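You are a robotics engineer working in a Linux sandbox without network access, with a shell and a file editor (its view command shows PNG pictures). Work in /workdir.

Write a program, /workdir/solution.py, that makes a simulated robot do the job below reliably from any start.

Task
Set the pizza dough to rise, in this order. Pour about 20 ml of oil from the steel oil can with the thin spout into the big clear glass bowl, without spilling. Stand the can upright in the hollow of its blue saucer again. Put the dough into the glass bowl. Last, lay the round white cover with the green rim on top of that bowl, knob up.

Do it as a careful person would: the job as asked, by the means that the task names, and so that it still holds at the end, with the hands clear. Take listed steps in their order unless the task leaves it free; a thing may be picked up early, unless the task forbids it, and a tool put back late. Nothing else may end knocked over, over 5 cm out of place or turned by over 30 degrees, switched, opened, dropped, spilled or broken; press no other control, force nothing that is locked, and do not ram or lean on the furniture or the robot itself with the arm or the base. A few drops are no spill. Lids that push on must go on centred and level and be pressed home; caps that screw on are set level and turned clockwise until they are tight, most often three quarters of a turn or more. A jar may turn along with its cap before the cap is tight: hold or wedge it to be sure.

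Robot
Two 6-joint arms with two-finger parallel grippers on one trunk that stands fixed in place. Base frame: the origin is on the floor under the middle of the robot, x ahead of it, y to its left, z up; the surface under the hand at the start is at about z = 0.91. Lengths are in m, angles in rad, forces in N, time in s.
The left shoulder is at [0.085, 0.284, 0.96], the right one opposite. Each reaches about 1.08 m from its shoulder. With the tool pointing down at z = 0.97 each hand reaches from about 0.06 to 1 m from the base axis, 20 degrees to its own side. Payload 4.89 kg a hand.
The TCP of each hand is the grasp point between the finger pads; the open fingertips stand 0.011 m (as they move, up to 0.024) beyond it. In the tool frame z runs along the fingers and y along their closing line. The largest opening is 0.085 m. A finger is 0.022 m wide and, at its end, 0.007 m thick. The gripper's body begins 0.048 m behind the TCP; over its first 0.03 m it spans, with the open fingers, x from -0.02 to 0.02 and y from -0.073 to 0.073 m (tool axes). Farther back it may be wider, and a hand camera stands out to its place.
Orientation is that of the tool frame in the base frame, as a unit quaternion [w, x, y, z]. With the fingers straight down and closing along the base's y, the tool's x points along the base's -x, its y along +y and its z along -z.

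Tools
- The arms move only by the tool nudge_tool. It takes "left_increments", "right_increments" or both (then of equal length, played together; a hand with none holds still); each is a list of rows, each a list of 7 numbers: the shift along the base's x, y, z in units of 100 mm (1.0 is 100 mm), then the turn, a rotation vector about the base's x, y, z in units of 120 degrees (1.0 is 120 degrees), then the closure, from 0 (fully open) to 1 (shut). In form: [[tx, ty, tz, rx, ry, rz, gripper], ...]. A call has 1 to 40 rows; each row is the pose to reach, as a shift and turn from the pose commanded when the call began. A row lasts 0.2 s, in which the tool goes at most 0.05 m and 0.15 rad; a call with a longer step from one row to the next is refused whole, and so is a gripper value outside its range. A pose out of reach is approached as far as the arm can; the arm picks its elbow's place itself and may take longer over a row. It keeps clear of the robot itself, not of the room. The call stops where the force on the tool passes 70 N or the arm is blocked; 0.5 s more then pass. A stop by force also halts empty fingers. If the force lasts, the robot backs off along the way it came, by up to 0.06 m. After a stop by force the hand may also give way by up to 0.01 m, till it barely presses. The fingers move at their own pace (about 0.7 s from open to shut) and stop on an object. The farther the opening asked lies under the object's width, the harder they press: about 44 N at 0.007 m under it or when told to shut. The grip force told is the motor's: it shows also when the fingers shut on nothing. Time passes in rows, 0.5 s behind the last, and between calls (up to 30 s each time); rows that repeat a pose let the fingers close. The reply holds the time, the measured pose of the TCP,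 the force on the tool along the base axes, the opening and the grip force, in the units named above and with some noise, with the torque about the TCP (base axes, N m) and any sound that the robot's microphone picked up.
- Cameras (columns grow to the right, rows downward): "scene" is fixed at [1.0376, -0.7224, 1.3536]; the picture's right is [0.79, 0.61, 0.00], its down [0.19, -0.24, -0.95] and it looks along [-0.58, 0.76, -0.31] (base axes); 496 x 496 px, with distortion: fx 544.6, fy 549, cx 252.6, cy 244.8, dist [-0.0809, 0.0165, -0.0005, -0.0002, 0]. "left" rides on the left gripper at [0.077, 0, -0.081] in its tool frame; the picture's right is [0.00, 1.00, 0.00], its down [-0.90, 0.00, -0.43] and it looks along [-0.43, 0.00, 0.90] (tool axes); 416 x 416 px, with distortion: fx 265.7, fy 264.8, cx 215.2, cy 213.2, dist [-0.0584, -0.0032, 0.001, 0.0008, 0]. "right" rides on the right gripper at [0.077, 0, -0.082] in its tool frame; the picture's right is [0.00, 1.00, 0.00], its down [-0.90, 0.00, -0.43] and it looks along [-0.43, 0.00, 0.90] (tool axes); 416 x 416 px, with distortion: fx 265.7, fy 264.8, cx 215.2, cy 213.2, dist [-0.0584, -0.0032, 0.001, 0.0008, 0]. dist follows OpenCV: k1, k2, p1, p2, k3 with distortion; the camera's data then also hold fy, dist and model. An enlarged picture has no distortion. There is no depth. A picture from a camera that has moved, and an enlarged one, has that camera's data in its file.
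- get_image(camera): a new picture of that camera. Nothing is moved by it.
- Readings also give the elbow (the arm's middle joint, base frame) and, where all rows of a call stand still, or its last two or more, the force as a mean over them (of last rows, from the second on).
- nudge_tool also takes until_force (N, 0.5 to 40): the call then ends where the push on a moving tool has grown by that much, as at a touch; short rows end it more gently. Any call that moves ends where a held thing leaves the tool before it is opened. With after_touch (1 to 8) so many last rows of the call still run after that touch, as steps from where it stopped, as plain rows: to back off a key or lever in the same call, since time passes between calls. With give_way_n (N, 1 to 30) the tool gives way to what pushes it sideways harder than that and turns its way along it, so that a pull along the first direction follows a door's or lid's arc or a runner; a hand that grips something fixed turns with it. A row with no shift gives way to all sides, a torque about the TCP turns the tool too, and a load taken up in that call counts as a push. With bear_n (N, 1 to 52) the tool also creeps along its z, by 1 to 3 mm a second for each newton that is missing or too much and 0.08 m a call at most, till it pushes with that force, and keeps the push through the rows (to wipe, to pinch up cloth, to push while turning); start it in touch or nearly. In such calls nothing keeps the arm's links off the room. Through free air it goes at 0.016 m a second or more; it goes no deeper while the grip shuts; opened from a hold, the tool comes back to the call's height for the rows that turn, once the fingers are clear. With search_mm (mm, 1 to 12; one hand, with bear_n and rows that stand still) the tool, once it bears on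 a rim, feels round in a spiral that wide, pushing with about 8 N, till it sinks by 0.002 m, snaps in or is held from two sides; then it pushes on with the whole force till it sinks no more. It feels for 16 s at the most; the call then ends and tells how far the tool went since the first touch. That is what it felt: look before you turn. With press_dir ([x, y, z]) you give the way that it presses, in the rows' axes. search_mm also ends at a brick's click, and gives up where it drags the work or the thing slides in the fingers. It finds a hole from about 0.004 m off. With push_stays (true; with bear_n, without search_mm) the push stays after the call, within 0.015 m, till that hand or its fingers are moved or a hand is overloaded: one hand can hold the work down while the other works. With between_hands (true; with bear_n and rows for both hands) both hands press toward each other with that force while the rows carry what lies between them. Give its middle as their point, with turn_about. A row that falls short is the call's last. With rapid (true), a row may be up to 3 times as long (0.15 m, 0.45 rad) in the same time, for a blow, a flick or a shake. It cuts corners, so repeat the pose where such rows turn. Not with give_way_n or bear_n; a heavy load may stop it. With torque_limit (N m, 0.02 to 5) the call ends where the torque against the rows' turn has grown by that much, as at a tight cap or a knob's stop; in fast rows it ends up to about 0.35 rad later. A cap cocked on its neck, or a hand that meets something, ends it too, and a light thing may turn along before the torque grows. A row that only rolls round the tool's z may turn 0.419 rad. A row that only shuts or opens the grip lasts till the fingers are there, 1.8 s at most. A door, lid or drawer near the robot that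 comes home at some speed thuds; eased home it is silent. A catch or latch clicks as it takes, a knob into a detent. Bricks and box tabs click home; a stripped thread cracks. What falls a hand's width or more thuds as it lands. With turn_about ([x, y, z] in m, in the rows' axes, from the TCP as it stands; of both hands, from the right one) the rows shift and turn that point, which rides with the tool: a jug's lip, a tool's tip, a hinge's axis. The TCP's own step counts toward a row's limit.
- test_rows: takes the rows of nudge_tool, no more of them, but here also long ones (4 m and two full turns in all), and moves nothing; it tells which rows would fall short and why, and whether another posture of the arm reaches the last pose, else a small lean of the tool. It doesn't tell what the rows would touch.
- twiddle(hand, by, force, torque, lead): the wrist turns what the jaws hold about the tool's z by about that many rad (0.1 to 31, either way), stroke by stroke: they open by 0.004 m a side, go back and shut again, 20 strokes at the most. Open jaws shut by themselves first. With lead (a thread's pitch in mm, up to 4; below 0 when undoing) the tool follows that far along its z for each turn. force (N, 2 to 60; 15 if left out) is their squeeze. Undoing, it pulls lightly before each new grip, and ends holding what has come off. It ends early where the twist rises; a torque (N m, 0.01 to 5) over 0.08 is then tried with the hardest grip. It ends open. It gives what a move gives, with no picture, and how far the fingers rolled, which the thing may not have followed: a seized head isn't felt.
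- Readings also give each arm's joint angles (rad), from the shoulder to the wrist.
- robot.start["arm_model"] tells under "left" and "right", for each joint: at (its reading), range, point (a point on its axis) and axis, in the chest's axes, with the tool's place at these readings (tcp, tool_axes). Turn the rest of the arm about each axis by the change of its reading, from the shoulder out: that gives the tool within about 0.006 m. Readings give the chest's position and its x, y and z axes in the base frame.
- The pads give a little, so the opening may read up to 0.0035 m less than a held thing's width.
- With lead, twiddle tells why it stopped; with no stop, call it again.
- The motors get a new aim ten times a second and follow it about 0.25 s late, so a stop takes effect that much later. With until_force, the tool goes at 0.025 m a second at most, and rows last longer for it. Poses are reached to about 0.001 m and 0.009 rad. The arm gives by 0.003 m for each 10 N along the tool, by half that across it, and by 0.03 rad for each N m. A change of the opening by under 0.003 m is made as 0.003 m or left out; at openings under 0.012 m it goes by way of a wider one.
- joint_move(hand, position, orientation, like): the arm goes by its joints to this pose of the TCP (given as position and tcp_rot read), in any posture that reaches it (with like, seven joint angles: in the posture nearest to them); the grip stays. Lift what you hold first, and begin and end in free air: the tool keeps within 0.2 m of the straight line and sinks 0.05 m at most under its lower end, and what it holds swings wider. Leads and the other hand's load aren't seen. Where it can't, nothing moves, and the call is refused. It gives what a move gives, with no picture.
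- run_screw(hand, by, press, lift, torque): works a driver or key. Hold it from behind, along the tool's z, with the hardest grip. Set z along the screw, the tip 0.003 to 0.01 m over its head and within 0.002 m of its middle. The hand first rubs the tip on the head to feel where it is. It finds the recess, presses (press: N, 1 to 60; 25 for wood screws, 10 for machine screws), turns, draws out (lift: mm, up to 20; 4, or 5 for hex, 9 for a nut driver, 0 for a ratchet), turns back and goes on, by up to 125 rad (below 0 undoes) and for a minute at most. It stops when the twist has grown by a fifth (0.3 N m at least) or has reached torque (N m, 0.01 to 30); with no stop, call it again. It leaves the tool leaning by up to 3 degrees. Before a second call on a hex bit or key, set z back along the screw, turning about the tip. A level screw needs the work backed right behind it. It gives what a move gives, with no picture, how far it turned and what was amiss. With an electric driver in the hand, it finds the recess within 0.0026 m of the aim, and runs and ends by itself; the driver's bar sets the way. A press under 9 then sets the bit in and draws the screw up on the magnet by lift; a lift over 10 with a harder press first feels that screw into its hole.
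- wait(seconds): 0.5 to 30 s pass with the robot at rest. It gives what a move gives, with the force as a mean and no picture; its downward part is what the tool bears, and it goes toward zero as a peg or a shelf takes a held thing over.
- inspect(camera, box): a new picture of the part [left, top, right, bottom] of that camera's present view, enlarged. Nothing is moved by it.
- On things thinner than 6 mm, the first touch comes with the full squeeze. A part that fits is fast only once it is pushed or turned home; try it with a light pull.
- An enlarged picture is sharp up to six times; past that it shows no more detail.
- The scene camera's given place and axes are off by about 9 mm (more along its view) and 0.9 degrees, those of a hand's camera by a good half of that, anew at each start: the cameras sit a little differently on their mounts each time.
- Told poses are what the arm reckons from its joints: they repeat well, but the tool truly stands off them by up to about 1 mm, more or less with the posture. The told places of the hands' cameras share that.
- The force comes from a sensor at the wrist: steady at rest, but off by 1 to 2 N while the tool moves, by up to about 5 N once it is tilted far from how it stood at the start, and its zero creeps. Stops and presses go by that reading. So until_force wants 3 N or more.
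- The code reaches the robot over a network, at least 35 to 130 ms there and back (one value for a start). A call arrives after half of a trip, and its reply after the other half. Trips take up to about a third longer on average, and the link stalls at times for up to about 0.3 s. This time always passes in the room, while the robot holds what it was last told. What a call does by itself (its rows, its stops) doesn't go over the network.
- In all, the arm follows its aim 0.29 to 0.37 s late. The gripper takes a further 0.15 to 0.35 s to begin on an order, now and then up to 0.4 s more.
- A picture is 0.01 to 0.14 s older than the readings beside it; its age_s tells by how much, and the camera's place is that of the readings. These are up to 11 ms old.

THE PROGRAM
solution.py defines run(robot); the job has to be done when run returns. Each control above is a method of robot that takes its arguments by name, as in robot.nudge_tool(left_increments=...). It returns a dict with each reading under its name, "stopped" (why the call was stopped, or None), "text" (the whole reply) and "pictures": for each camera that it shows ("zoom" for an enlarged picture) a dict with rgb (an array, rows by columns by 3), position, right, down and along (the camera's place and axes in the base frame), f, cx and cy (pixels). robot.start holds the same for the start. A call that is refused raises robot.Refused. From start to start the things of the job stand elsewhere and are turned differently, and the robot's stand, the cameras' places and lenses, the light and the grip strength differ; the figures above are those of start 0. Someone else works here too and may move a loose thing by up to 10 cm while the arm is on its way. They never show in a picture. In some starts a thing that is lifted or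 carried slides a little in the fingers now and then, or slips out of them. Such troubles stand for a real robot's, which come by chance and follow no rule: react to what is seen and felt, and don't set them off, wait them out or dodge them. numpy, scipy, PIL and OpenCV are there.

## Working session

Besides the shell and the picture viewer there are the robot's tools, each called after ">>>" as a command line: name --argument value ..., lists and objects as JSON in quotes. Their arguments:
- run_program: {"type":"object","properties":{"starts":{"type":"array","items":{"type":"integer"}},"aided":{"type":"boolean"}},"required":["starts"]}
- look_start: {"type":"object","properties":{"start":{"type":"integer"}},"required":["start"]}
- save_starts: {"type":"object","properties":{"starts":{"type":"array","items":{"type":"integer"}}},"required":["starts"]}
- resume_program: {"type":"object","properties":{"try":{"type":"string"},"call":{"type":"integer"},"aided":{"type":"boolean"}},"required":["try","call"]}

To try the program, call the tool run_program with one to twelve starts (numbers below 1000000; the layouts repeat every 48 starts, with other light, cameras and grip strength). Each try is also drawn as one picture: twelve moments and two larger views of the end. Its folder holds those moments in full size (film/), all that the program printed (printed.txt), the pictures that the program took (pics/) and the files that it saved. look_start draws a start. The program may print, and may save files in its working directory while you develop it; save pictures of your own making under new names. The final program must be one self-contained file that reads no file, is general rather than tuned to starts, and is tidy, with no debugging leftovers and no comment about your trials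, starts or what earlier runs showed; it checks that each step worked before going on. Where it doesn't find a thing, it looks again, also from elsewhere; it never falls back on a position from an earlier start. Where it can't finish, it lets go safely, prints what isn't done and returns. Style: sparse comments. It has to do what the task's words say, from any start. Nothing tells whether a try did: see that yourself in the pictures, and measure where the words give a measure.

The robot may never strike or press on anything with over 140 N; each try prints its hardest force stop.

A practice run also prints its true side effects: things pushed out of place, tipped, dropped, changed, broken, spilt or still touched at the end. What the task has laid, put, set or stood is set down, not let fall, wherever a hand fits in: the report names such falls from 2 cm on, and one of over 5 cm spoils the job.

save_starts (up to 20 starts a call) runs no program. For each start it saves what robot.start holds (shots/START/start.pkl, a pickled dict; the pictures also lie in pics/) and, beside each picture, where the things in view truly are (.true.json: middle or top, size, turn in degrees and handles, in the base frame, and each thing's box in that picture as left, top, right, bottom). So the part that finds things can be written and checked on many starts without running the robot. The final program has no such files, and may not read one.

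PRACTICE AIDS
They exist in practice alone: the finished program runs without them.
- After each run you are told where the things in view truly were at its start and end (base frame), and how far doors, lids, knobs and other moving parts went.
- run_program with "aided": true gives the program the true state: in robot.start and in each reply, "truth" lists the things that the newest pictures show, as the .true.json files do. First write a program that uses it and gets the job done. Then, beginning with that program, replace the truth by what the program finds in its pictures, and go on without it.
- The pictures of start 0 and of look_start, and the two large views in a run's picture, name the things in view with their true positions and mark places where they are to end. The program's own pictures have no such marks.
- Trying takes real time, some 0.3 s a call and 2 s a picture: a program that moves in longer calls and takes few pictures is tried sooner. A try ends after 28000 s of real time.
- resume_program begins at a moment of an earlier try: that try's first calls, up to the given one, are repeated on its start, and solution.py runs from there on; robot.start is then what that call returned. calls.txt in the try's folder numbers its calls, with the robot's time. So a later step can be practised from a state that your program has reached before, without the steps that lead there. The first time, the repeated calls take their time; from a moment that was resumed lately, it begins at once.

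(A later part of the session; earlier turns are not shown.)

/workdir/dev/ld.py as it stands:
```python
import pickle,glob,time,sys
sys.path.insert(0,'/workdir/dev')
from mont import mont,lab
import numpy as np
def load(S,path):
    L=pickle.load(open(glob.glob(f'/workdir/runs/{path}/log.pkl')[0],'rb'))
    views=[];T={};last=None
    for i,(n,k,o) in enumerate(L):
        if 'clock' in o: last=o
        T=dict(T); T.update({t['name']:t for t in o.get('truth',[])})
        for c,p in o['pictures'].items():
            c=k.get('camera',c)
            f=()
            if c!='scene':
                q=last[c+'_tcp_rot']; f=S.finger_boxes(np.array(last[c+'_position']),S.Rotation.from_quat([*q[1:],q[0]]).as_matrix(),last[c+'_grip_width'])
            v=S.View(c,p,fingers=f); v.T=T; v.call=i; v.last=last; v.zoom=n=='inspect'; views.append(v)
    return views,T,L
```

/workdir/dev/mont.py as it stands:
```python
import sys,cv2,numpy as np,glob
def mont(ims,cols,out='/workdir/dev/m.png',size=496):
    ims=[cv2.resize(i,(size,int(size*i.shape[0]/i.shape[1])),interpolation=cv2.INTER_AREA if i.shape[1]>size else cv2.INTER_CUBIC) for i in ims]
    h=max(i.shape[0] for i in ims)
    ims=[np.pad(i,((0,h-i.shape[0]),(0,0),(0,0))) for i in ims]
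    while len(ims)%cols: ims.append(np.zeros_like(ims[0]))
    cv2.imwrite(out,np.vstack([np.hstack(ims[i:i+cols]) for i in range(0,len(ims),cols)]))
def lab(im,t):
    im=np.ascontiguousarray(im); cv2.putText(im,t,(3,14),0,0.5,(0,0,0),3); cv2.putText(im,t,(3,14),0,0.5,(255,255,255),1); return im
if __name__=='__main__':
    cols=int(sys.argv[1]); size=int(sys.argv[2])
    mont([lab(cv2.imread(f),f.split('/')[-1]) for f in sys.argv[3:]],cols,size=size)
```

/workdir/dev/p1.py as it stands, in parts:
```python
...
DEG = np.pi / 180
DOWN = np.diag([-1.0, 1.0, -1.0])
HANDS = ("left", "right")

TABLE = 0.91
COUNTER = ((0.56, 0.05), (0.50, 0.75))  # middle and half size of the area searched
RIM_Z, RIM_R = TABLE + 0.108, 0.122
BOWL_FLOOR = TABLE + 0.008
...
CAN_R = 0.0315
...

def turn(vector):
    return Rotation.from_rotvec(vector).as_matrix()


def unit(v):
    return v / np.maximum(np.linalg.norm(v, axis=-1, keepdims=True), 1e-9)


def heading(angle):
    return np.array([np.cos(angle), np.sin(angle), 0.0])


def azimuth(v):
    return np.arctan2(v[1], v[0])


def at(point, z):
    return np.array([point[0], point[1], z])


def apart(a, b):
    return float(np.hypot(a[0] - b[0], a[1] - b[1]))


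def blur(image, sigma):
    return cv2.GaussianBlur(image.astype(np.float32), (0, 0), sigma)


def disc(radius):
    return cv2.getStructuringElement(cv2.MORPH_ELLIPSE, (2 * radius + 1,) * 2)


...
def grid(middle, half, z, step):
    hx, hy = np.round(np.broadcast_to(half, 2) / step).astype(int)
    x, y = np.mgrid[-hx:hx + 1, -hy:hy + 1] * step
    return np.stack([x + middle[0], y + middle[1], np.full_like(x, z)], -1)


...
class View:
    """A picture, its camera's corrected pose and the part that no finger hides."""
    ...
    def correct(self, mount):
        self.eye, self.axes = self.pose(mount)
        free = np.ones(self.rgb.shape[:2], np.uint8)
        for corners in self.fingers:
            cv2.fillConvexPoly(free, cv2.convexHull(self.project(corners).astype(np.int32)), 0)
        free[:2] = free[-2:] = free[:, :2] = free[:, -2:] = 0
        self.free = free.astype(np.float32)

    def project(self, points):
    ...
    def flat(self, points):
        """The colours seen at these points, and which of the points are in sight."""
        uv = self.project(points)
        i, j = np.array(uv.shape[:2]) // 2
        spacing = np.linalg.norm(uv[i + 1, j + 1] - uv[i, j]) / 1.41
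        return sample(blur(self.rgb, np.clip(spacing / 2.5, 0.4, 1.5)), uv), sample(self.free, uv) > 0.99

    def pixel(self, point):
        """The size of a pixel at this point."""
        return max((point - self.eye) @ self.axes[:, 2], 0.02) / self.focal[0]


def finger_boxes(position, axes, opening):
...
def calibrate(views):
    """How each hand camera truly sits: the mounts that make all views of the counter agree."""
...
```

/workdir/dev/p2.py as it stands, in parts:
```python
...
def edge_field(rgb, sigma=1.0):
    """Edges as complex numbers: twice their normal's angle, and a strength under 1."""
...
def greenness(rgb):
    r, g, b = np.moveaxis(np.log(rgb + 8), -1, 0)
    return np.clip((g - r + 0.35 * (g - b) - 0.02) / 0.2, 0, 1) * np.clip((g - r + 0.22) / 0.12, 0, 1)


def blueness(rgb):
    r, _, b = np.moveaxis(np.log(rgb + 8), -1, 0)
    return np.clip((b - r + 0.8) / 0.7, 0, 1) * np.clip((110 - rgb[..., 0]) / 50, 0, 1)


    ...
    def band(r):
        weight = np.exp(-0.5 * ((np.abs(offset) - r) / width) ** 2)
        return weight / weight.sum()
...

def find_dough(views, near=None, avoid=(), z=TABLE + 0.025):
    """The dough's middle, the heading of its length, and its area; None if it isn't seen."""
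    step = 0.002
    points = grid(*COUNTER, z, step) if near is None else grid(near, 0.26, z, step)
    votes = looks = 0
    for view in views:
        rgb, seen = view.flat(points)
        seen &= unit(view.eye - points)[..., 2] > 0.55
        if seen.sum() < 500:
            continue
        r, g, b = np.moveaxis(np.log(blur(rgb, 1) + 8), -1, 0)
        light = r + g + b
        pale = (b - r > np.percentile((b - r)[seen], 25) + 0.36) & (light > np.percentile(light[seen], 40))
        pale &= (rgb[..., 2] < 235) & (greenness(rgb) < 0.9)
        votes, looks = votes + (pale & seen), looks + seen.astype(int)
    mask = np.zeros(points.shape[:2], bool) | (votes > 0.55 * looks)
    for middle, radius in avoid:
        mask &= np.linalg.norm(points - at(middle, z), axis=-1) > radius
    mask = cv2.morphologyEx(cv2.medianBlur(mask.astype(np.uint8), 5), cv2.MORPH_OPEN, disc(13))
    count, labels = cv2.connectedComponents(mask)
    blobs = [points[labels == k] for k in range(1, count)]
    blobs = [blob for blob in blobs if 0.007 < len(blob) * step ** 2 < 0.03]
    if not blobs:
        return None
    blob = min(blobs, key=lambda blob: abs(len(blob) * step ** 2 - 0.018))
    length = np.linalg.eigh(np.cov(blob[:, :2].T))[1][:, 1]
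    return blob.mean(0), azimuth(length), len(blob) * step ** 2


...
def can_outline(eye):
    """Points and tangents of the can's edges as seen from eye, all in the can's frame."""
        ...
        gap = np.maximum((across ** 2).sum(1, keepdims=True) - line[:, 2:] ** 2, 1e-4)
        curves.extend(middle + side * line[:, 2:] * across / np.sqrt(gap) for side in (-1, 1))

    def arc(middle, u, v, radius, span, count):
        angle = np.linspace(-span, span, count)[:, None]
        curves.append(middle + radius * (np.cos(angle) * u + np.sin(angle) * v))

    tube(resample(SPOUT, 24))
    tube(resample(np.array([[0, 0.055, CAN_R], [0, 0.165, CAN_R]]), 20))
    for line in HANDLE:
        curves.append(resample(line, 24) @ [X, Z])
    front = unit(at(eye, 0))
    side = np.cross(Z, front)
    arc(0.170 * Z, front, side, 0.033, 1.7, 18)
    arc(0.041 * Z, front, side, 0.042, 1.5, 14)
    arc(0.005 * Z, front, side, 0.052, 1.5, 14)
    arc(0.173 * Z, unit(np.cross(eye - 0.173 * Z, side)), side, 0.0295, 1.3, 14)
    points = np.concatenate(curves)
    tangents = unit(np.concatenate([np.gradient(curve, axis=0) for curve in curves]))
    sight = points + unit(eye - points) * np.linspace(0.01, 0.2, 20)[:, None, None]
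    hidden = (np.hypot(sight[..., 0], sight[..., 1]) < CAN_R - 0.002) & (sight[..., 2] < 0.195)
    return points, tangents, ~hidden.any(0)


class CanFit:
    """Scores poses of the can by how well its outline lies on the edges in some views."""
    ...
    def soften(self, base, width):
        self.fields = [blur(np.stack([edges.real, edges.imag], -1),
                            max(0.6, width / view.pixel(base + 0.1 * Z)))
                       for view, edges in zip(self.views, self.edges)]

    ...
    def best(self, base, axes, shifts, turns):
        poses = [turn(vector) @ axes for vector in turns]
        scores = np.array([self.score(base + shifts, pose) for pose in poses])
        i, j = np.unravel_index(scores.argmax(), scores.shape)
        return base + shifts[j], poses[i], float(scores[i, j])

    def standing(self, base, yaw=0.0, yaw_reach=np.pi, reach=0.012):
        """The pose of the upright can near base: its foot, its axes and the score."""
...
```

View /workdir/dev/m.png

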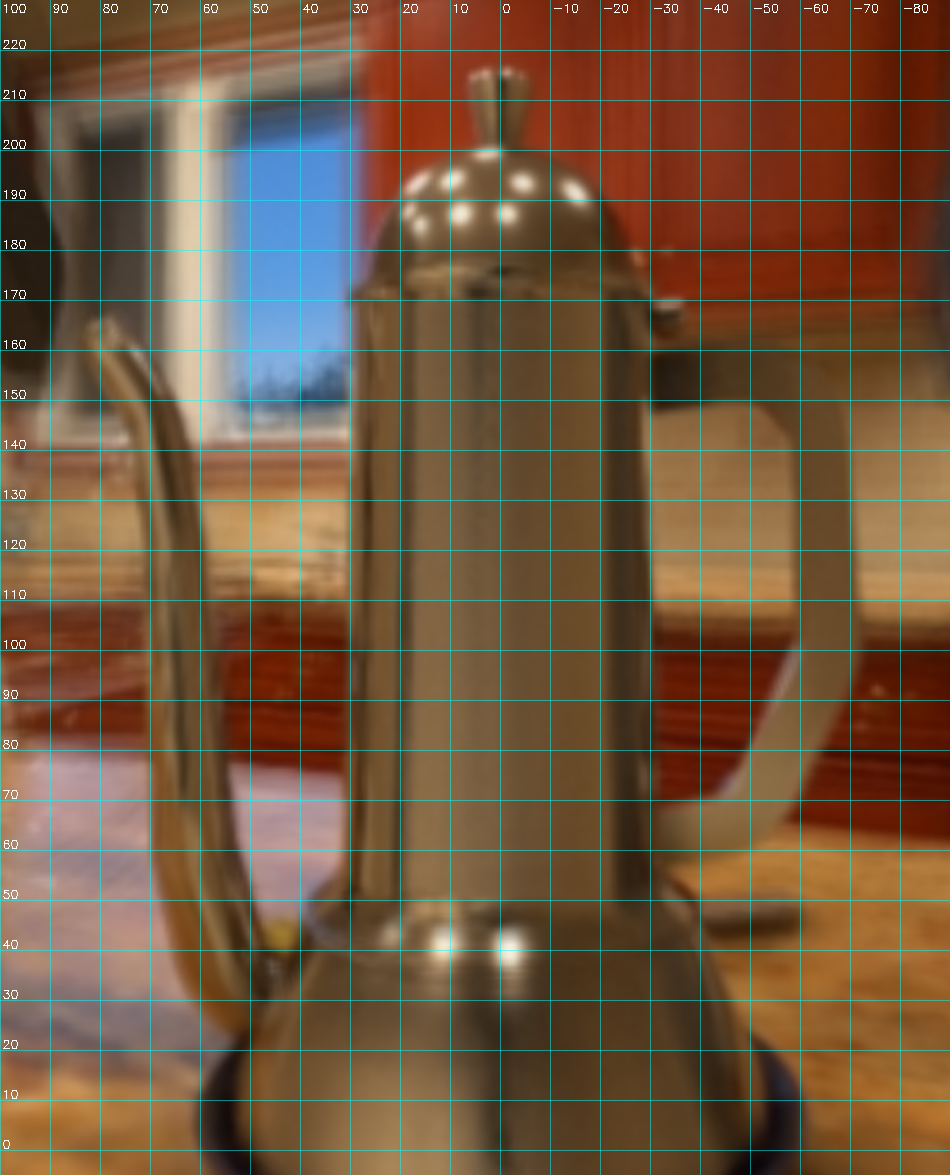

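```bash
cd /workdir && python3 - <<'E'
import re
p=open('dev/p1.py').read()
a=p.index('RIM_Z, RIM_R'); b=p.index('def turn(')
p=p[:a]+'''RIM_Z, RIM_R = TABLE + 0.11, 0.125
BOWL_FLOOR = TABLE + 0.008
COVER_R, KNOB_H = 0.14, 0.039
SAUCER_R, SAUCER_FLOOR = 0.0595, TABLE + 0.004

# The can's frame: origin under its middle, x toward the spout, z up. Rows are x, z and radius.
BODY = np.array([[0, 58, 31.2], [0, 165, 28.2]]) / 1000
SPOUT = np.array([[57, 38, 8.5], [60.5, 55, 8], [62, 75, 7.7], [64, 100, 6.8], [65.5, 125, 5.8],
                  [68, 143, 5.2], [72, 153, 4.8], [80, 163, 4.2]]) / 1000
HANDLE = (np.array([[-33, 160], [-52, 161], [-62, 158], [-69, 148], [-73, 103], [-60, 70],
                    [-52, 61], [-36, 57]]) / 1000,
          np.array([[-33, 148], [-50, 150], [-58, 143], [-60, 103], [-48, 73], [-36, 68]]) / 1000)


'''+p[b:]
p=p.replace("((0.56, 0.05), (0.50, 0.75))","((0.6, 0.05), (0.44, 0.7))")
open('dev/p1.py','w').write(p)
p=open('dev/p2.py').read()
a=p.index('def blueness'); b=p.index('def find_dough')
p=p[:a]+'''def darkness(rgb, step):
    red = np.log(rgb[..., 0] + 8)
    return np.clip((cv2.medianBlur((red * 40).astype(np.uint8), 2 * int(0.1 / step) + 1) / 40 - red) / 0.9, 0, 1)


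def ring(step, *bands):
    """A kernel of rings, each given as radius, width and weight."""
    n = int((max(band[0] for band in bands) + 0.006) / step)
    x, y = np.mgrid[-n:n + 1, -n:n + 1] * step
    profiles = [(np.exp(-0.5 * ((np.hypot(x, y) - r) / width) ** 2), weight) for r, width, weight in bands]
    return sum(weight * p / p.sum() for p, weight in profiles), np.exp(2j * np.arctan2(y, x))


def correlate(image, kernel):
    return cv2.filter2D(image.astype(np.float32), -1, kernel.astype(np.float32),
                        borderType=cv2.BORDER_CONSTANT)


def edge_ring(rgb, seen, radius, step):
    kernel, radial = ring(step, (radius, 0.002, 1))
    field = edge_field(rgb, 0.7) * seen
    return correlate(field.real, kernel * radial.real) + correlate(field.imag, kernel * radial.imag)


def dark_ring(rgb, seen, radius, step):
    return correlate(darkness(rgb, step) * seen, ring(step, (radius, 0.002, 1), (radius + 0.007, 0.002, -1))[0])


def green_ring(rgb, seen, radius, step):
    return correlate(greenness(rgb) * seen, ring(step, (radius, 0.0025, 1), (radius - 0.015, 0.0025, -1))[0])


def green_spot(rgb, seen, radius, step):
    return correlate(greenness(rgb) * seen, ring(step, (radius, 0.002, 1), (radius + 0.008, 0.002, -1))[0])


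# Round things as level rings: height over the thing's foot, radius and look.
BOWL = ((0.108, 0.1235, edge_ring), (0.0905, 0.118, edge_ring))
SAUCER = ((0.019, 0.056, dark_ring),)
COVER = ((0.005, 0.135, green_ring), (0.035, 0.013, green_spot))


def find_round(views, rings, near=None, reach=0.14, z=TABLE):
    """The foot of the round thing that the views bear out best, and its score."""
    step = 0.002 if near is None or reach > 0.01 else 0.001
    points = grid(*COUNTER, z, step) if near is None else grid(near, reach + 0.16, z, step)
    total = weight = 0
    for view, (height, radius, evidence) in itertools.product(views, rings):
        rgb, seen = view.flat(points + height * Z)
        seen &= unit(view.eye - points - height * Z)[..., 2] > 0.4
        if seen.any():
            rgb[~cv2.dilate(seen.astype(np.uint8), disc(1)).astype(bool)] = np.median(rgb[seen], 0)
            seen = cv2.erode(seen.astype(np.uint8), disc(2))
            total = total + evidence(rgb, seen, radius, step)
            weight = weight + correlate(seen, ring(step, (radius, 0.002, 1))[0])
    score = np.zeros(points.shape[:2]) + total / (weight + 0.15 * len(views) * len(rings))
    if near is not None:
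        score[np.linalg.norm(points - at(near, z), axis=-1) > reach] = -1
    i, j = np.unravel_index(score.argmax(), score.shape)
    if step > 0.001:
        return find_round(views, rings, points[i, j], 0.006, z)
    return points[i, j], float(score[i, j])


'''+p[b:]
p=p.replace("np.array([[0, 0.055, CAN_R], [0, 0.165, CAN_R]])","BODY").replace("CAN_R - 0.002","0.027")
a=p.index("    arc(0.170"); b=p.index("    points = np.concatenate(curves)")
p=p[:a]+'''    arc(0.169 * Z, front, side, 0.030, 1.7, 18)
    arc(0.051 * Z, front, side, 0.039, 1.5, 14)
    arc(0.012 * Z, front, side, 0.050, 1.5, 14)
    arc(0.173 * Z, unit(np.cross(eye - 0.173 * Z, side)), side, 0.027, 1.3, 14)
'''+p[b:]
open('dev/p2.py','w').write(p)
E
cat dev/p1.py dev/p2.py > dev/pp.py
cat >> dev/ld.py <<'E'
import cv2
def draw(S,v,base,axes):
    im=cv2.resize(v.rgb.astype(np.uint8)[...,::-1],None,fx=2,fy=2,interpolation=cv2.INTER_CUBIC)
    p,t,seen=S.can_outline((v.eye-base)@axes)
    for u in v.project(p[seen]@axes.T+base): cv2.circle(im,tuple(int(round(x*2+0.5)) for x in u),2,(0,255,0),-1)
    return im
E
cat > dev/a.py <<'E'
from ld import *
import pp as S, cv2
for s in (52,53,57,58,59,65):
    V,T,L=load(S,f'007_start{s}')
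    V=[v for v in V if v.camera!='scene']
    m,n=S.calibrate(V[:6])
    for v in V: v.correct(m[v.camera])
    def e(r,name): return '%s %.2f'%(np.round((r[0][:2]-T[name]['centre'][:2])*1000,1),r[-1]*(100 if 'dough' in name else 1))
    t=time.time(); F=S.find_round; B=T['glass mixing bowl']['centre']
    print(s,'bowl',e(F(V[:6],S.BOWL),'glass mixing bowl'),e(F(V[8:9],S.BOWL,B),'glass mixing bowl'),'false',round(F(V[:6],S.BOWL,T['round bowl cover']['centre'],0.1)[1],2),round(F(V[:6],S.BOWL,T['steel mixer bowl']['centre'],0.1)[1],2),
     'cover',e(F(V[:6],S.COVER),'round bowl cover'))
    r=F(V[:6],S.SAUCER); print('   saucer',e(r,'oil can lid'),'false %.2f'%F(V[:6],S.SAUCER,(0.5,-0.3),0.4)[1],e(F(V[7:8],S.SAUCER,r[0]),'oil can lid'),end=' can')
    for vs in (V[:6],V[6:7],V[7:8],V[9:10],V[10:11]):
        b,a,sc=S.CanFit(vs).standing(S.at(r[0],0.914)); print(' |',e((b,sc),'oil can lid'),round(S.azimuth(a[:,0])/S.DEG),end='')
    print(' t',round(time.time()-t,1))
E
python3 dev/a.py
```

```text
52 bowl [ 1. -0.] 0.29 [-1.  2.] 0.34 false 0.1 0.12 cover [-2.  1.] 0.58
   saucer [0. 1.] 0.34 false 0.14 [-1.  3.] 0.34 can | [-0.6  0.4] 0.17 -114 | [-0.6  1. ] 0.41 -114 | [-0.6  1. ] 0.44 -113 | [-0.8  0.4] 0.45 -114 | [-2.  1.] 0.35 -113 t 8.1
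53 bowl [ 0. -1.] 0.29 [0. 1.] 0.30 false 0.09 0.09 cover [1. 1.] 0.52
   saucer [ 1. -1.] 0.24 false -0.00 [1. 1.] 0.38 can | [ 0.2 -0.4] 0.15 -113 | [0.4 0.4] 0.37 -114 | [1.  0.2] 0.41 -113 | [ 1.6 -0.2] 0.42 -113 | [0.4 0.4] 0.34 -113 t 7.8
57 bowl [1. 0.] 0.30 [0. 2.] 0.32 false 0.09 0.11 cover [0. 0.] 0.64
   saucer [-0.  1.] 0.26 false 0.01 [-1.  2.] 0.37 can | [-0.6  0.4] 0.15 -113 | [-0.6  0.4] 0.40 -114 | [-0.6  0.4] 0.44 -113 | [-0.6  0.2] 0.43 -115 | [-1.2 -0.4] 0.33 -113 t 7.6
58 bowl [1. 1.] 0.31 [-2.  3.] 0.33 false 0.09 0.09 cover [-0.  0.] 0.53
   saucer [-1.  0.] 0.23 false 0.04 [-2.  1.] 0.34 can | [-0.4 -0.6] 0.21 -114 | [-0.2  0. ] 0.41 -114 | [-0.2  0. ] 0.46 -114 | [0.4 0.6] 0.45 -115 | [ 0.4 -0.6] 0.36 -112 t 7.1
59 bowl [1. 0.] 0.31 [0. 2.] 0.35 false 0.12 0.1 cover [-1. -1.] 0.54
   saucer [ 0. -0.] 0.33 false 0.13 [-2.  1.] 0.34 can | [ 0.  -0.6] 0.17 -114 | [ 0.  -1.2] 0.41 -114 | [ 0.8 -1.2] 0.46 -113 | [ 2.  -1.4] 0.46 -114 | [ 0.  -0.6] 0.37 -113 t 7.2
65 bowl [0. 0.] 0.32 [-1.  2.] 0.35 false 0.1 0.11 cover [ 1. -1.] 0.57
   saucer [-1. -1.] 0.29 false 0.08 [-2.  1.] 0.35 can | [-1.  -0.4] 0.17 -113 | [ 0.4 -1. ] 0.43 -114 | [ 1. -1.] 0.45 -113 | [ 1.6 -1. ] 0.45 -115 | [ 0.4 -0.4] 0.34 -114 t 7.7
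```

```bash
cd /workdir && cat >> dev/p2.py <<'E'

    def held(self, base, axes, pivot):
        """The pose of the can that may have slid and swung about pivot, and the score."""
        cube = np.array([*itertools.product((-2, -1, 0, 1, 2), repeat=3)], float)
        arm = (base - pivot) @ axes
        for width, step, swing in ((0.003, 0.005, 4 * DEG), (0.0015, 0.002, 2 * DEG), (0.0006, 0.0007, DEG)):
            self.soften(base, width)
            for axis in (0, 2, 1):
                poses = [turn(k * swing * axes[:, axis]) @ axes for k in (0, -1, 1, -2, 2)]
                base, axes, score = max((self.best(pivot + pose @ arm, pose, cube * step, [0 * Z])
                                         for pose in poses), key=lambda fit: fit[2])
                pivot = base - axes @ arm
        return base, axes, score


def puddle_volume(before, now, bowl):
    """Millilitres of oil on the bowl's floor. Oil takes out blue light and spreads to an even depth."""
    points = grid(bowl, 0.075, BOWL_FLOOR, 0.001)
    floor = np.linalg.norm(points - at(bowl, BOWL_FLOOR), axis=-1) < 0.068
    old, new = (blur(view.flat(points)[0], 0.8) for view in (before, now))
    change = np.log((new + 4) / (old + 4))
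    tint = change[..., 0] - change[..., 2]
    tint -= np.median(tint[~floor])
    glare = cv2.dilate((np.maximum(old, new)[..., 2] > 150).astype(np.uint8), disc(1))
    tint = np.where(glare, blur(tint * (1 - glare), 4) / (blur(1 - glare, 4) + 1e-6), tint)
    wet = (tint > 0.3) & floor
    if wet.sum() < 30:
        return 0.0
    wet &= tint > 0.45 * np.median(tint[wet])
    wet = cv2.morphologyEx(wet.astype(np.uint8), cv2.MORPH_OPEN, disc(2))
    return float(cv2.morphologyEx(wet, cv2.MORPH_CLOSE, disc(4)).sum() * PUDDLE_DEPTH)
E
python3 - <<'E'
p=open('/workdir/dev/p1.py').read()
p=p.replace('''
# The can's frame''','''OIL_ML, PUDDLE_DEPTH = 20.0, 0.0029

# The can's frame''',1)
open('/workdir/dev/p1.py','w').write(p)
E
cat > dev/p3.py <<'E'


# ---------------------------------------------------------------- arms

class Failed(Exception):
    """A step that can't be finished."""


class Slipped(Failed):
    """The thing is not, or no longer, in the hand."""


class Arms:
    """Moves along paths of poses, grips, and takes corrected pictures."""

    def __init__(self, robot):
        self.robot, self.state = robot, robot.start
        self.aim = {hand: self.measured(hand) for hand in HANDS}
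        self.closure = dict.fromkeys(HANDS, 0.0)
        self.mounts = {hand: np.zeros(6) for hand in HANDS}
        self.cameras = {}
        for hand in HANDS:
            view, (position, axes) = View(hand, robot.start["pictures"][hand]), self.aim[hand]
            self.cameras[hand] = (view.eye - position) @ axes, axes.T @ view.axes

    def measured(self, hand):
        w, x, y, z = self.state[hand + "_tcp_rot"]
        return np.array(self.state[hand + "_position"]), Rotation.from_quat([x, y, z, w]).as_matrix()

    def opening(self, hand):
        return self.state[hand + "_grip_width"]

    def lift_force(self, hand):
        return self.state.get(hand + "_mean force", self.state[hand + "_ft_force"])[2]

    def view(self, hand, picture):
        return View(hand, picture, self.mounts[hand], finger_boxes(*self.measured(hand), self.opening(hand)))

    def look(self, hand):
        return self.view(hand, self.robot.get_image(camera=hand)["pictures"][hand])

    def zoom(self, view, point, radius):
        """An enlarged picture of the space round point, from where view was taken."""
        size = view.rgb.shape[0]
        half = np.clip(radius / view.pixel(point), size / 12, size / 2)
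        u, v = np.clip(view.project(point), half, size - half)
        box = [int(u - half), int(v - half), int(u + half), int(v + half)]
        return self.view(view.camera, self.robot.inspect(camera=view.camera, box=box)["pictures"]["zoom"])

    def steps(self, hand, path, step, swing):
        poses = [self.aim[hand]]
        for position, axes in path:
            start, start_axes = poses[-1]
            vector = Rotation.from_matrix(axes @ start_axes.T).as_rotvec()
            count = int(max(np.linalg.norm(position - start) / step, np.linalg.norm(vector) / swing)) + 1
            poses += [(start + (position - start) * t, turn(vector * t) @ start_axes)
                      for t in np.arange(1, count + 1) / count]
        return poses

    def move(self, left=(), right=(), step=0.04, swing=0.14, rest=1, touch=None):
        """Follows the paths. With touch it ends at that force, and tells whether it did."""
        poses = {hand: self.steps(hand, path, step, swing) for hand, path in zip(HANDS, (left, right)) if path}
        count = max(map(len, poses.values())) + rest
        for first in range(1, count, 40):
            order = {} if touch is None else {"until_force": touch}
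            ends = {}
            for hand, path in poses.items():
                start, start_axes = self.aim[hand]
                part = [path[min(k, len(path) - 1)] for k in range(first, min(first + 40, count))]
                order[hand + "_increments"] = [
                    np.r_[(position - start) * 10, Rotation.from_matrix(axes @ start_axes.T).as_rotvec() / (120 * DEG),
                          self.closure[hand]].tolist() for position, axes in part]
                ends[hand] = part[-1]
            self.state = self.robot.nudge_tool(**order)
            stopped = self.state["stopped"]
            short = [hand for hand in poses if self.off_aim(hand, *ends[hand])]
            self.aim.update({hand: self.measured(hand) if stopped or short else ends[hand] for hand in poses})
            if stopped and "left the tool" in stopped:
                raise Slipped(stopped)
            if stopped and touch and "blocked" not in stopped:
                return True
            if stopped or short:
                raise Failed(stopped or f"the {short[0]} hand fell short of its aim")
        return False

    def off_aim(self, hand, position, axes):
        reached, reached_axes = self.measured(hand)
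        give = 0.012 + 0.0005 * np.linalg.norm(self.state[hand + "_ft_force"])
        return (np.linalg.norm(reached - position) > give
                or Rotation.from_matrix(axes @ reached_axes.T).magnitude() > 0.1)

    def shift(self, hand, vector, **how):
        position, axes = self.aim[hand]
        return self.move(**{hand: [(position + vector, axes)]}, **how)

    def grip(self, hand, opening):
        self.closure[hand] = 1 - opening / OPEN
        self.shift(hand, 0 * Z)
        return self.opening(hand)

    def viewpoint(self, hand, target, bearing, offset, height):
        """A pose within easy reach that shows the target, from as near that bearing as may be."""
        camera, camera_axes = self.cameras[hand]
        poses = []
        for change in sorted(np.arange(-75, 76, 15) * DEG, key=abs):
            out = heading(bearing + change)
            tilt = np.arctan2(offset, height) + 8 * DEG  # keeps the target clear of the fingers
            along, down = -np.sin(tilt) * out - np.cos(tilt) * Z, -np.cos(tilt) * out + np.sin(tilt) * Z
            axes = Rotation.from_matrix(np.stack([np.cross(down, along), down, along], 1) @ camera_axes.T).as_matrix()
            poses.append((target + offset * out + height * Z - axes @ camera, axes))
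        return min(poses, key=lambda pose: strain(hand, *pose))


def strain(hand, position, axes):
    """Above 0 where a pose overstretches the arm or swings its shoulder out against the counter."""
    side = 1 if hand == "left" else -1
    wrist = position - 0.242 * axes[:, 2] - ARM_BASE[hand]
    swing = azimuth(wrist) + side * np.arcsin(0.127 / max(np.hypot(*wrist[:2]), 0.127))
    normal = heading(swing + np.pi / 2)
    stretch = np.linalg.norm(wrist - normal * (wrist @ normal) - 0.1 * unit(np.cross(axes[:, 2], normal)))
    return max(0.0, side * swing - 0.27, 5 * (stretch - 0.78), 5 * (0.2 - stretch))
E
python3 - <<'E'
p=open('/workdir/dev/p1.py').read()
p=p.replace('''HANDS = ("left", "right")
''','''HANDS = ("left", "right")
ARM_BASE = {"left": np.array([0.06, 0.42, 0.96]), "right": np.array([0.06, -0.42, 0.96])}
OPEN = 0.085
''',1)
open('/workdir/dev/p1.py','w').write(p)
E
cat > dev/p4.py <<'E'


# ---------------------------------------------------------------- the job

def overhead(x, y, yaw):
    return np.array([x, y, TABLE + 0.39]), turn(yaw * DEG * Z) @ DOWN


SURVEY = [(overhead(0.48, 0.26, 75), overhead(0.48, -0.12, -75)),
          (overhead(0.64, 0.38, -85), overhead(0.62, -0.20, 85))]
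SEARCH = [(overhead(0.62, 0.18, 0), overhead(0.62, -0.20, 0)),
          (overhead(0.42, 0.36, 30), overhead(0.42, -0.10, 0)),
          (overhead(0.66, 0.44, 20), overhead(0.60, -0.42, -20))]
PARK = {"left": overhead(0.5, 0.35, 0), "right": overhead(0.5, -0.35, 0)}


class Job:
    """The left hand takes the can and the cover, the right the dough; the free hand's camera watches."""

    def __init__(self, robot):
        self.arms = Arms(robot)
        self.bowl = self.saucer = self.cover = self.dough = self.can = None
        self.oil = 0.0
        self.dry_bowl = None

    def survey(self):
        arms = self.arms
        views = [arms.view(hand, arms.state["pictures"][hand]) for hand in HANDS]
        for k, (left, right) in enumerate(SURVEY + SEARCH):
            arms.move([left], [right], rest=2)
            views += [arms.look(hand) for hand in HANDS]
            if k + 1 < len(SURVEY):
                continue
            arms.mounts, agreeing = calibrate(views)
            (self.bowl, bowl), (self.saucer, saucer), (self.cover, cover) = (
                find_round(views, rings) for rings in (BOWL, SAUCER, COVER))
            self.dough = find_dough(views, avoid=[(self.cover, COVER_R + 0.01)])
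            if agreeing > 200 and bowl > 0.17 and saucer > 0.14 and cover > 0.25 and self.dough:
                return
        raise Failed("not all things were found")

    def relocate(self, hand, rings, near, least, viewpoint, z=TABLE):
        """Looks for a round thing from where the hand is, then from other sides."""
        for change in (0, 25, -25):
            if change:
                bearing, offset, height = viewpoint
                self.arms.move(**{hand: [self.arms.viewpoint(hand, at(near, z), bearing + change * DEG, offset, height + 0.03)]}, rest=2)
            view = self.arms.look(hand)
            rough, _ = find_round([view], rings, near, z=z)
            close = self.arms.zoom(view, rough + rings[0][0] * Z, rings[0][1] + 0.04)
            place, score = find_round([close], rings, rough, 0.02, z)
            if score > least:
                return place
        raise Failed("a thing is no longer to be seen")

    # ---- oil

    def can_approach(self, foot, axes):
        """Poses from over the can in to the grip: the fingers pass inside the spout and the handle."""
        outward = foot - ARM_BASE["left"]
        side = axes[:, 1] * np.sign(axes[:, 1] @ outward)

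        def poses(skew):
            ahead = azimuth(side) + skew * DEG
            return [(foot + height * Z - back * heading(ahead), turn(ahead * Z) @ turn((pitch - 90) * DEG * Y) @ DOWN)
                    for back, height, pitch in ((0.11, 0.29, 78), (0.095, 0.2, 58), (0.072, 0.14, 45),
                                                (0.032, 0.12, 30), (0.003, 0.115, 30))]
        return min((poses(skew) for skew in (0, 4, 8, 12)), key=lambda path: max(strain("left", *pose) for pose in path))

    def see_can(self, near, yaw=None):
        view = self.arms.look("left")
        fit = CanFit([view])
        turns = (0.0, np.pi) if yaw is None else (yaw, 24 * DEG)
        found = fit.standing(near, *turns)
        if found[2] < 0.27:
            saucer, _ = find_round([view], SAUCER, near)
            found = fit.standing(at(saucer, SAUCER_FLOOR))
        return found[:2] if found[2] > 0.27 else None

    def take_can(self):
        arms = self.arms
        foot = at(self.saucer, SAUCER_FLOOR) if self.can is None else self.can[0]
        for change in (0, 30, -30, 0, 50):
            bearing = azimuth(ARM_BASE["left"] - foot) + change * DEG
            arms.closure["left"] = 1 - 0.079 / OPEN
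            arms.move([arms.viewpoint("left", foot + 0.09 * Z, bearing, 0.19, 0.3)], [PARK["right"]], rest=2)
            can = self.see_can(foot)
            if can is None:
                continue
            foot, path = can[0], self.can_approach(*can)
            arms.move(path[:3], step=0.03, rest=2)
            can = self.see_can(foot, azimuth(can[1][:, 0]))
            if can is not None and apart(can[0], foot) < 0.012:
                self.can, path = can, self.can_approach(*can)
                arms.move(path[2:], step=0.012, swing=0.08)
                if 0.054 < arms.grip("left", 0) < 0.068:
                    position, axes = arms.aim["left"]
                    self.can_in_hand = (can[0] - position) @ axes, axes.T @ can[1]
                    return
                arms.grip("left", 0.079)
                arms.move(path[3:1:-1], step=0.012, swing=0.08, rest=0)
            arms.move(path[1::-1], step=0.03, rest=0)
        raise Failed("the oil can could not be taken")

    def holding_can(self, point, place, axes):
        """The left hand's pose that brings this point of the can to place, with the can's axes so."""
        foot, can_axes = self.can_in_hand
        hand_axes = axes @ can_axes.T
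        return place - axes @ point - hand_axes @ foot, hand_axes

    def check_can(self):
        """Measures anew how the can sits in the hand."""
        arms = self.arms
        if arms.opening("left") < 0.05:
            raise Slipped("the can left the hand")
        position, axes = arms.measured("left")
        foot, can_axes = position + axes @ self.can_in_hand[0], axes @ self.can_in_hand[1]
        views = [arms.look("left"), arms.zoom(arms.look("right"), foot + 0.11 * can_axes[:, 2], 0.14)]
        foot, can_axes, score = CanFit(views).held(foot, can_axes, position)
        if score > 0.18:
            self.can_in_hand = (foot - position) @ axes, axes.T @ can_axes

    def pour_pose(self, spout, tilt):
        cos, sin = np.cos(tilt * DEG), np.sin(tilt * DEG)
        tip = at(self.bowl, RIM_Z + 0.025 + max(0.163 * cos - 0.028 * sin, 0.125 * cos - 0.01 * sin, 0.015))
        return self.holding_can(SPOUT[-1, :2] @ [X, Z], tip - 0.03 * heading(spout),
                                turn(spout * Z) @ turn(tilt * DEG * Y))

    def pour(self):
        arms = self.arms
        side = np.sign(self.can_in_hand[1][1, 0])
        arms.shift("left", 0.03 * Z, step=0.008, rest=0)
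        arms.shift("left", 0.11 * Z, step=0.02, rest=0)
        for _ in range(4):
            ahead = azimuth(self.bowl - ARM_BASE["left"]) + 10 * DEG
            spout = min((ahead + (side * 90 + change) * DEG for change in (0, 15, -15, 30, -30)),
                        key=lambda s: max(strain("left", *self.pour_pose(s, tilt)) for tilt in (0, 45, 90)))
            watch = -130 * DEG, 0.2, 0.42
            arms.move([self.pour_pose(spout, 0)], [arms.viewpoint("right", self.bowl, *watch)], step=0.025, swing=0.1, rest=2)
            aimed, self.bowl = self.bowl, self.relocate("right", BOWL, self.bowl, 0.19, watch)
            if apart(aimed, self.bowl) < 0.015:
                break
        else:
            raise Failed("the bowl doesn't stay in place")
        self.check_can()
        wide = arms.look("right")

        def tip_to(start, end, **how):
            tilts = np.linspace(start, end, int(abs(end - start) / 7) + 2)[1:]
            arms.move([self.pour_pose(spout, tilt) for tilt in tilts], **how)
            return end

        def bowl_view():
            return arms.zoom(wide, at(self.bowl, BOWL_FLOOR), 0.11)

        tilt = tip_to(0, 15)
        self.dry_bowl = self.dry_bowl or bowl_view()
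        history = []
        try:
            for _ in range(80):
                self.oil = puddle_volume(self.dry_bowl, bowl_view(), self.bowl)
                history = history[-2:] + [(arms.state["clock"], self.oil)]
                flow = (self.oil - history[0][1]) / max(arms.state["clock"] - history[0][0], 0.5)
                print("POUR", arms.state["clock"], tilt, round(self.oil, 1), round(flow, 2), arms.state.get("left_mean force"))  # DEV
                if self.oil + 1.0 * flow >= OIL_ML or (tilt >= 95 and flow < 0.05):
                    break
                more = 5 if self.oil < 0.2 else 2 if flow < 1.0 else 0
                tilt = tip_to(tilt, min(tilt + more, 95), rest=0)
        finally:
            tilt = tip_to(tilt, max(tilt - 25, 0), rest=6)
            self.oil = puddle_volume(self.dry_bowl, bowl_view(), self.bowl)
            print("OIL", arms.state["clock"], self.oil)  # DEV
            tip_to(tilt, 0)
        self.oil = puddle_volume(self.dry_bowl, bowl_view(), self.bowl)
        print(f"Poured about {self.oil:.0f} ml of oil.")

    def return_can(self):
        arms = self.arms
        upright = self.can[1]
        watch = -100 * DEG, 0.33, 0.42
        for height in (0.135, 0.05, 0.05, 0.05):
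            aimed = self.saucer
            arms.move([self.holding_can(0 * Z, at(aimed, SAUCER_FLOOR + height), upright)], step=0.025, swing=0.1)
            arms.move(right=[arms.viewpoint("right", aimed, *watch)], rest=2)
            self.saucer = self.relocate("right", SAUCER, aimed, 0.2, watch)
            if height < 0.1 and apart(aimed, self.saucer) < 0.01:
                break
        self.check_can()
        arms.move([self.holding_can(0 * Z, at(self.saucer, SAUCER_FLOOR + height), upright) for height in (0.035, 0.01)], step=0.008, swing=0.05)
        if not arms.shift("left", -0.025 * Z, step=0.0015, touch=4):
            raise Failed("the can met no saucer")
        arms.grip("left", 0.079)
        position, axes = arms.aim["left"]
        path = self.can_approach(at(self.saucer, SAUCER_FLOOR), upright)
        arms.move([(position - 0.028 * unit(at(axes[:, 2], 0)), axes), path[2]], step=0.012, swing=0.08, rest=0)
        arms.move(path[1::-1], step=0.03, rest=2)
        can = self.see_can(at(self.saucer, SAUCER_FLOOR))
        if can is None or apart(can[0], self.saucer) > 0.008:
            raise Failed("the can doesn't stand in its saucer")

    # ---- dough

    def see_dough(self):
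        return find_dough([self.arms.look("right")], self.dough[0], [(self.cover, COVER_R + 0.01)])

    def take_dough(self):
        arms = self.arms
        watch = arms.viewpoint("left", self.bowl, 80 * DEG, 0.33, 0.46)
        for _ in range(6):
            middle, length, _ = self.dough
            axes = turn((length % np.pi) * Z) @ DOWN
            arms.move([watch], [(at(middle, TABLE + 0.2), axes)], rest=2)
            self.dough = self.see_dough() or self.dough
            if apart(middle, self.dough[0]) > 0.015:
                continue
            middle, length, _ = self.dough
            axes = turn((length % np.pi) * Z) @ DOWN
            arms.move(right=[(at(middle, TABLE + 0.075), axes)], step=0.025, rest=2)
            self.see_dough()
            empty = arms.lift_force("right")
            arms.move(right=[(at(middle, TABLE + 0.02), axes)], step=0.006)
            arms.grip("right", 0)
            arms.shift("right", 0.025 * Z, step=0.004)
            arms.shift("right", 0.06 * Z, step=0.01, rest=2)
            print("DOUGH", arms.opening("right"), arms.lift_force("right") - empty)  # DEV
            if arms.lift_force("right") < empty - 4:
                return empty
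            arms.grip("right", OPEN)
        raise Failed("the dough could not be taken")

    def place_dough(self):
        arms = self.arms
        empty = self.take_dough()
        position, axes = arms.aim["right"]
        carry = RIM_Z + 0.125
        arms.move(right=[(at(position, carry), axes), (at(self.bowl, carry), axes)], step=0.03)
        self.bowl, _ = find_round([arms.look(hand) for hand in HANDS], BOWL, self.bowl)
        arms.move(right=[(at(self.bowl, carry), axes), (at(self.bowl, BOWL_FLOOR + 0.1), axes)], step=0.02, rest=0)
        arms.shift("right", -0.06 * Z, step=0.004, touch=7)
        arms.grip("right", 0.06)
        arms.shift("right", 0.08 * Z, step=0.012, rest=0)
        arms.closure["right"] = 0.0
        arms.move(right=[arms.viewpoint("right", self.bowl, -100 * DEG, 0.1, 0.4)], rest=2)
        found = find_dough([arms.look("right")], self.bowl, [(self.cover, COVER_R + 0.01)], BOWL_FLOOR + 0.035)
        if not found or apart(found[0], self.bowl) > 0.05:
            raise Failed("the dough isn't in the bowl")

    # ---- cover

    def knob_grip(self, cover):
        """The hand leans, camera upward, as far as it must to keep its shoulder off the counter."""
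        poses = [(cover + (KNOB_H + 0.001) * Z, turn(-75 * DEG * Z) @ turn(lean * DEG * Y) @ DOWN)
                 for lean in range(25, 56, 5)]
        return min(poses, key=lambda pose: strain("left", *pose))

    def take_cover(self):
        arms = self.arms
        for _ in range(6):
            arms.closure["left"] = 0.0
            for height in (0.24, 0.07):
                aimed, (position, axes) = self.cover, self.knob_grip(self.cover)
                arms.move([(position + height * Z, axes)], [PARK["right"]], rest=2)
                place, score = find_round([arms.look("left")], COVER, aimed)
                if score > 0.25:
                    self.cover = place
                if score < 0.25 or apart(aimed, place) > 0.015:
                    break
            else:
                position, axes = self.knob_grip(self.cover)[0], axes
                arms.move([(position + 0.04 * Z, axes), (position, axes)], step=0.012)
                if 0.015 < arms.grip("left", 0) < 0.045:
                    return
                arms.grip("left", OPEN)
        raise Failed("the cover could not be taken")

    def place_cover(self):
        arms = self.arms
        self.take_cover()
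        position, axes = arms.aim["left"]
        carry = RIM_Z + KNOB_H + 0.05
        start = at(position + 0.04 * X, carry)
        arms.move([(position + 0.01 * Z, axes), (position + 0.03 * (X + Z), axes), (start, axes)], step=0.015, rest=0)
        end = at(self.bowl, carry)
        path = []
        for t in np.linspace(0, 1, 9)[1:]:
            point = start + t * (end - start)
            away = at(point - self.saucer, 0)
            point = point + unit(away) * max(0, min(0.27, apart(end, self.saucer)) - np.linalg.norm(away))
            path.append((point, turn(-t * 95 * DEG * Z) @ axes))
        watch = -90 * DEG, 0.36, 0.4
        arms.move(path, [arms.viewpoint("right", self.bowl, *watch)], step=0.03, swing=0.11, rest=2)
        self.bowl = self.relocate("right", BOWL, self.bowl, 0.15, watch)
        axes = path[-1][1]
        arms.move([(at(self.bowl, carry), axes), (at(self.bowl, RIM_Z + KNOB_H + 0.012), axes)], step=0.015)
        if not arms.shift("left", -0.035 * Z, step=0.0015, touch=4):
            raise Failed("the cover met no rim")
        arms.grip("left", OPEN)
        arms.shift("left", 0.12 * Z, step=0.02, rest=2)
        place, score = find_round([arms.look(hand) for hand in HANDS], COVER, self.bowl, z=RIM_Z - 0.003)
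        if score < 0.25 or apart(place, self.bowl) > 0.012:
            raise Failed("the cover doesn't lie on the bowl")


def run(robot):
    job = Job(robot)
    try:
        for step in (job.survey, job.take_can, job.pour, job.return_can, job.place_dough, job.place_cover):
            step()
    except (Failed, robot.Refused) as error:
        print("Not done:", step.__name__, error)
E
cat > dev/hook.py <<'E'


# ---- development logging
import pickle as _pk, time as _t, traceback as _tb
_run = run
_notes = []
def _fmt(x):
    if isinstance(x, np.ndarray):
        if x.shape == (3, 3): return 'yaw %.1f tilt %.1f' % (azimuth(x[:, 0]) / DEG, np.arccos(min(1, x[2, 2])) / DEG)
        return str(np.round(x, 4).tolist())
    if isinstance(x, (tuple, list)): return ' '.join(map(_fmt, x))
    if isinstance(x, (float, np.floating)): return '%.3f' % x
    return str(x)[:200]
class _Rec:
    def __init__(s, robot):
        s.r = robot; s.log = [('start', {}, robot.start)]; s.start = robot.start; s.Refused = robot.Refused; s.clock = 0; s.t0 = _t.time()
    def __getattr__(s, n):
        f = getattr(s.r, n)
        def g(**k):
            o = f(**k); s.log.append((n, k, o)); s.clock = o.get('clock', s.clock)
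            if o['stopped']: _note('STOP', o['stopped'])
            return o
        return g
_rec = None; _depth = [0]
def _note(*a):
    _notes.append('%d %.1f (%d) ' % (len(_rec.log) - 1, _rec.clock, _t.time() - _rec.t0) + ' '.join(map(_fmt, a)))
def _wrap(f, name):
    def g(*a, **k):
        _depth[0] += 1
        try: r = f(*a, **k)
        finally: _depth[0] -= 1
        if not _depth[0]:
            tag = [n for n in ('BOWL', 'SAUCER', 'COVER') if len(a) > 1 and a[1] is globals()[n]]
            _note(name, *tag, r)
        return r
    return g
for _n in ('find_round', 'find_dough', 'cover_pose'):
    if _n in globals(): globals()[_n] = _wrap(globals()[_n], _n)
for _n in ('standing', 'held'): setattr(CanFit, _n, _wrap(getattr(CanFit, _n), _n))
_print = print
def print(*a):
    _note(*a)
    if not str(a[0]).isupper(): _print(*a)
def run(robot):
    global _rec
    _rec = _Rec(robot)
    try: _run(_rec)
    except Exception: _print(_tb.format_exc()[-700:])
    finally:
        _note('END'); _pk.dump(_rec.log, open('log.pkl', 'wb')); open('notes.txt', 'w').write('\n'.join(_notes) + '\n')
E
cat > dev/build.sh <<'E'
#!/bin/bash
cd /workdir
cat dev/p1.py dev/p2.py dev/p3.py dev/p4.py > dev/pp.py
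if [ "$1" = final ]; then grep -v '# DEV$' dev/pp.py > solution.py; else cat dev/pp.py dev/hook.py $2 > solution.py; fi
python3 -c "import ast;ast.parse(open('solution.py').read())"; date
E
chmod +x dev/build.sh; dev/build.sh
```

```text
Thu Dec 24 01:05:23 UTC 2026
```

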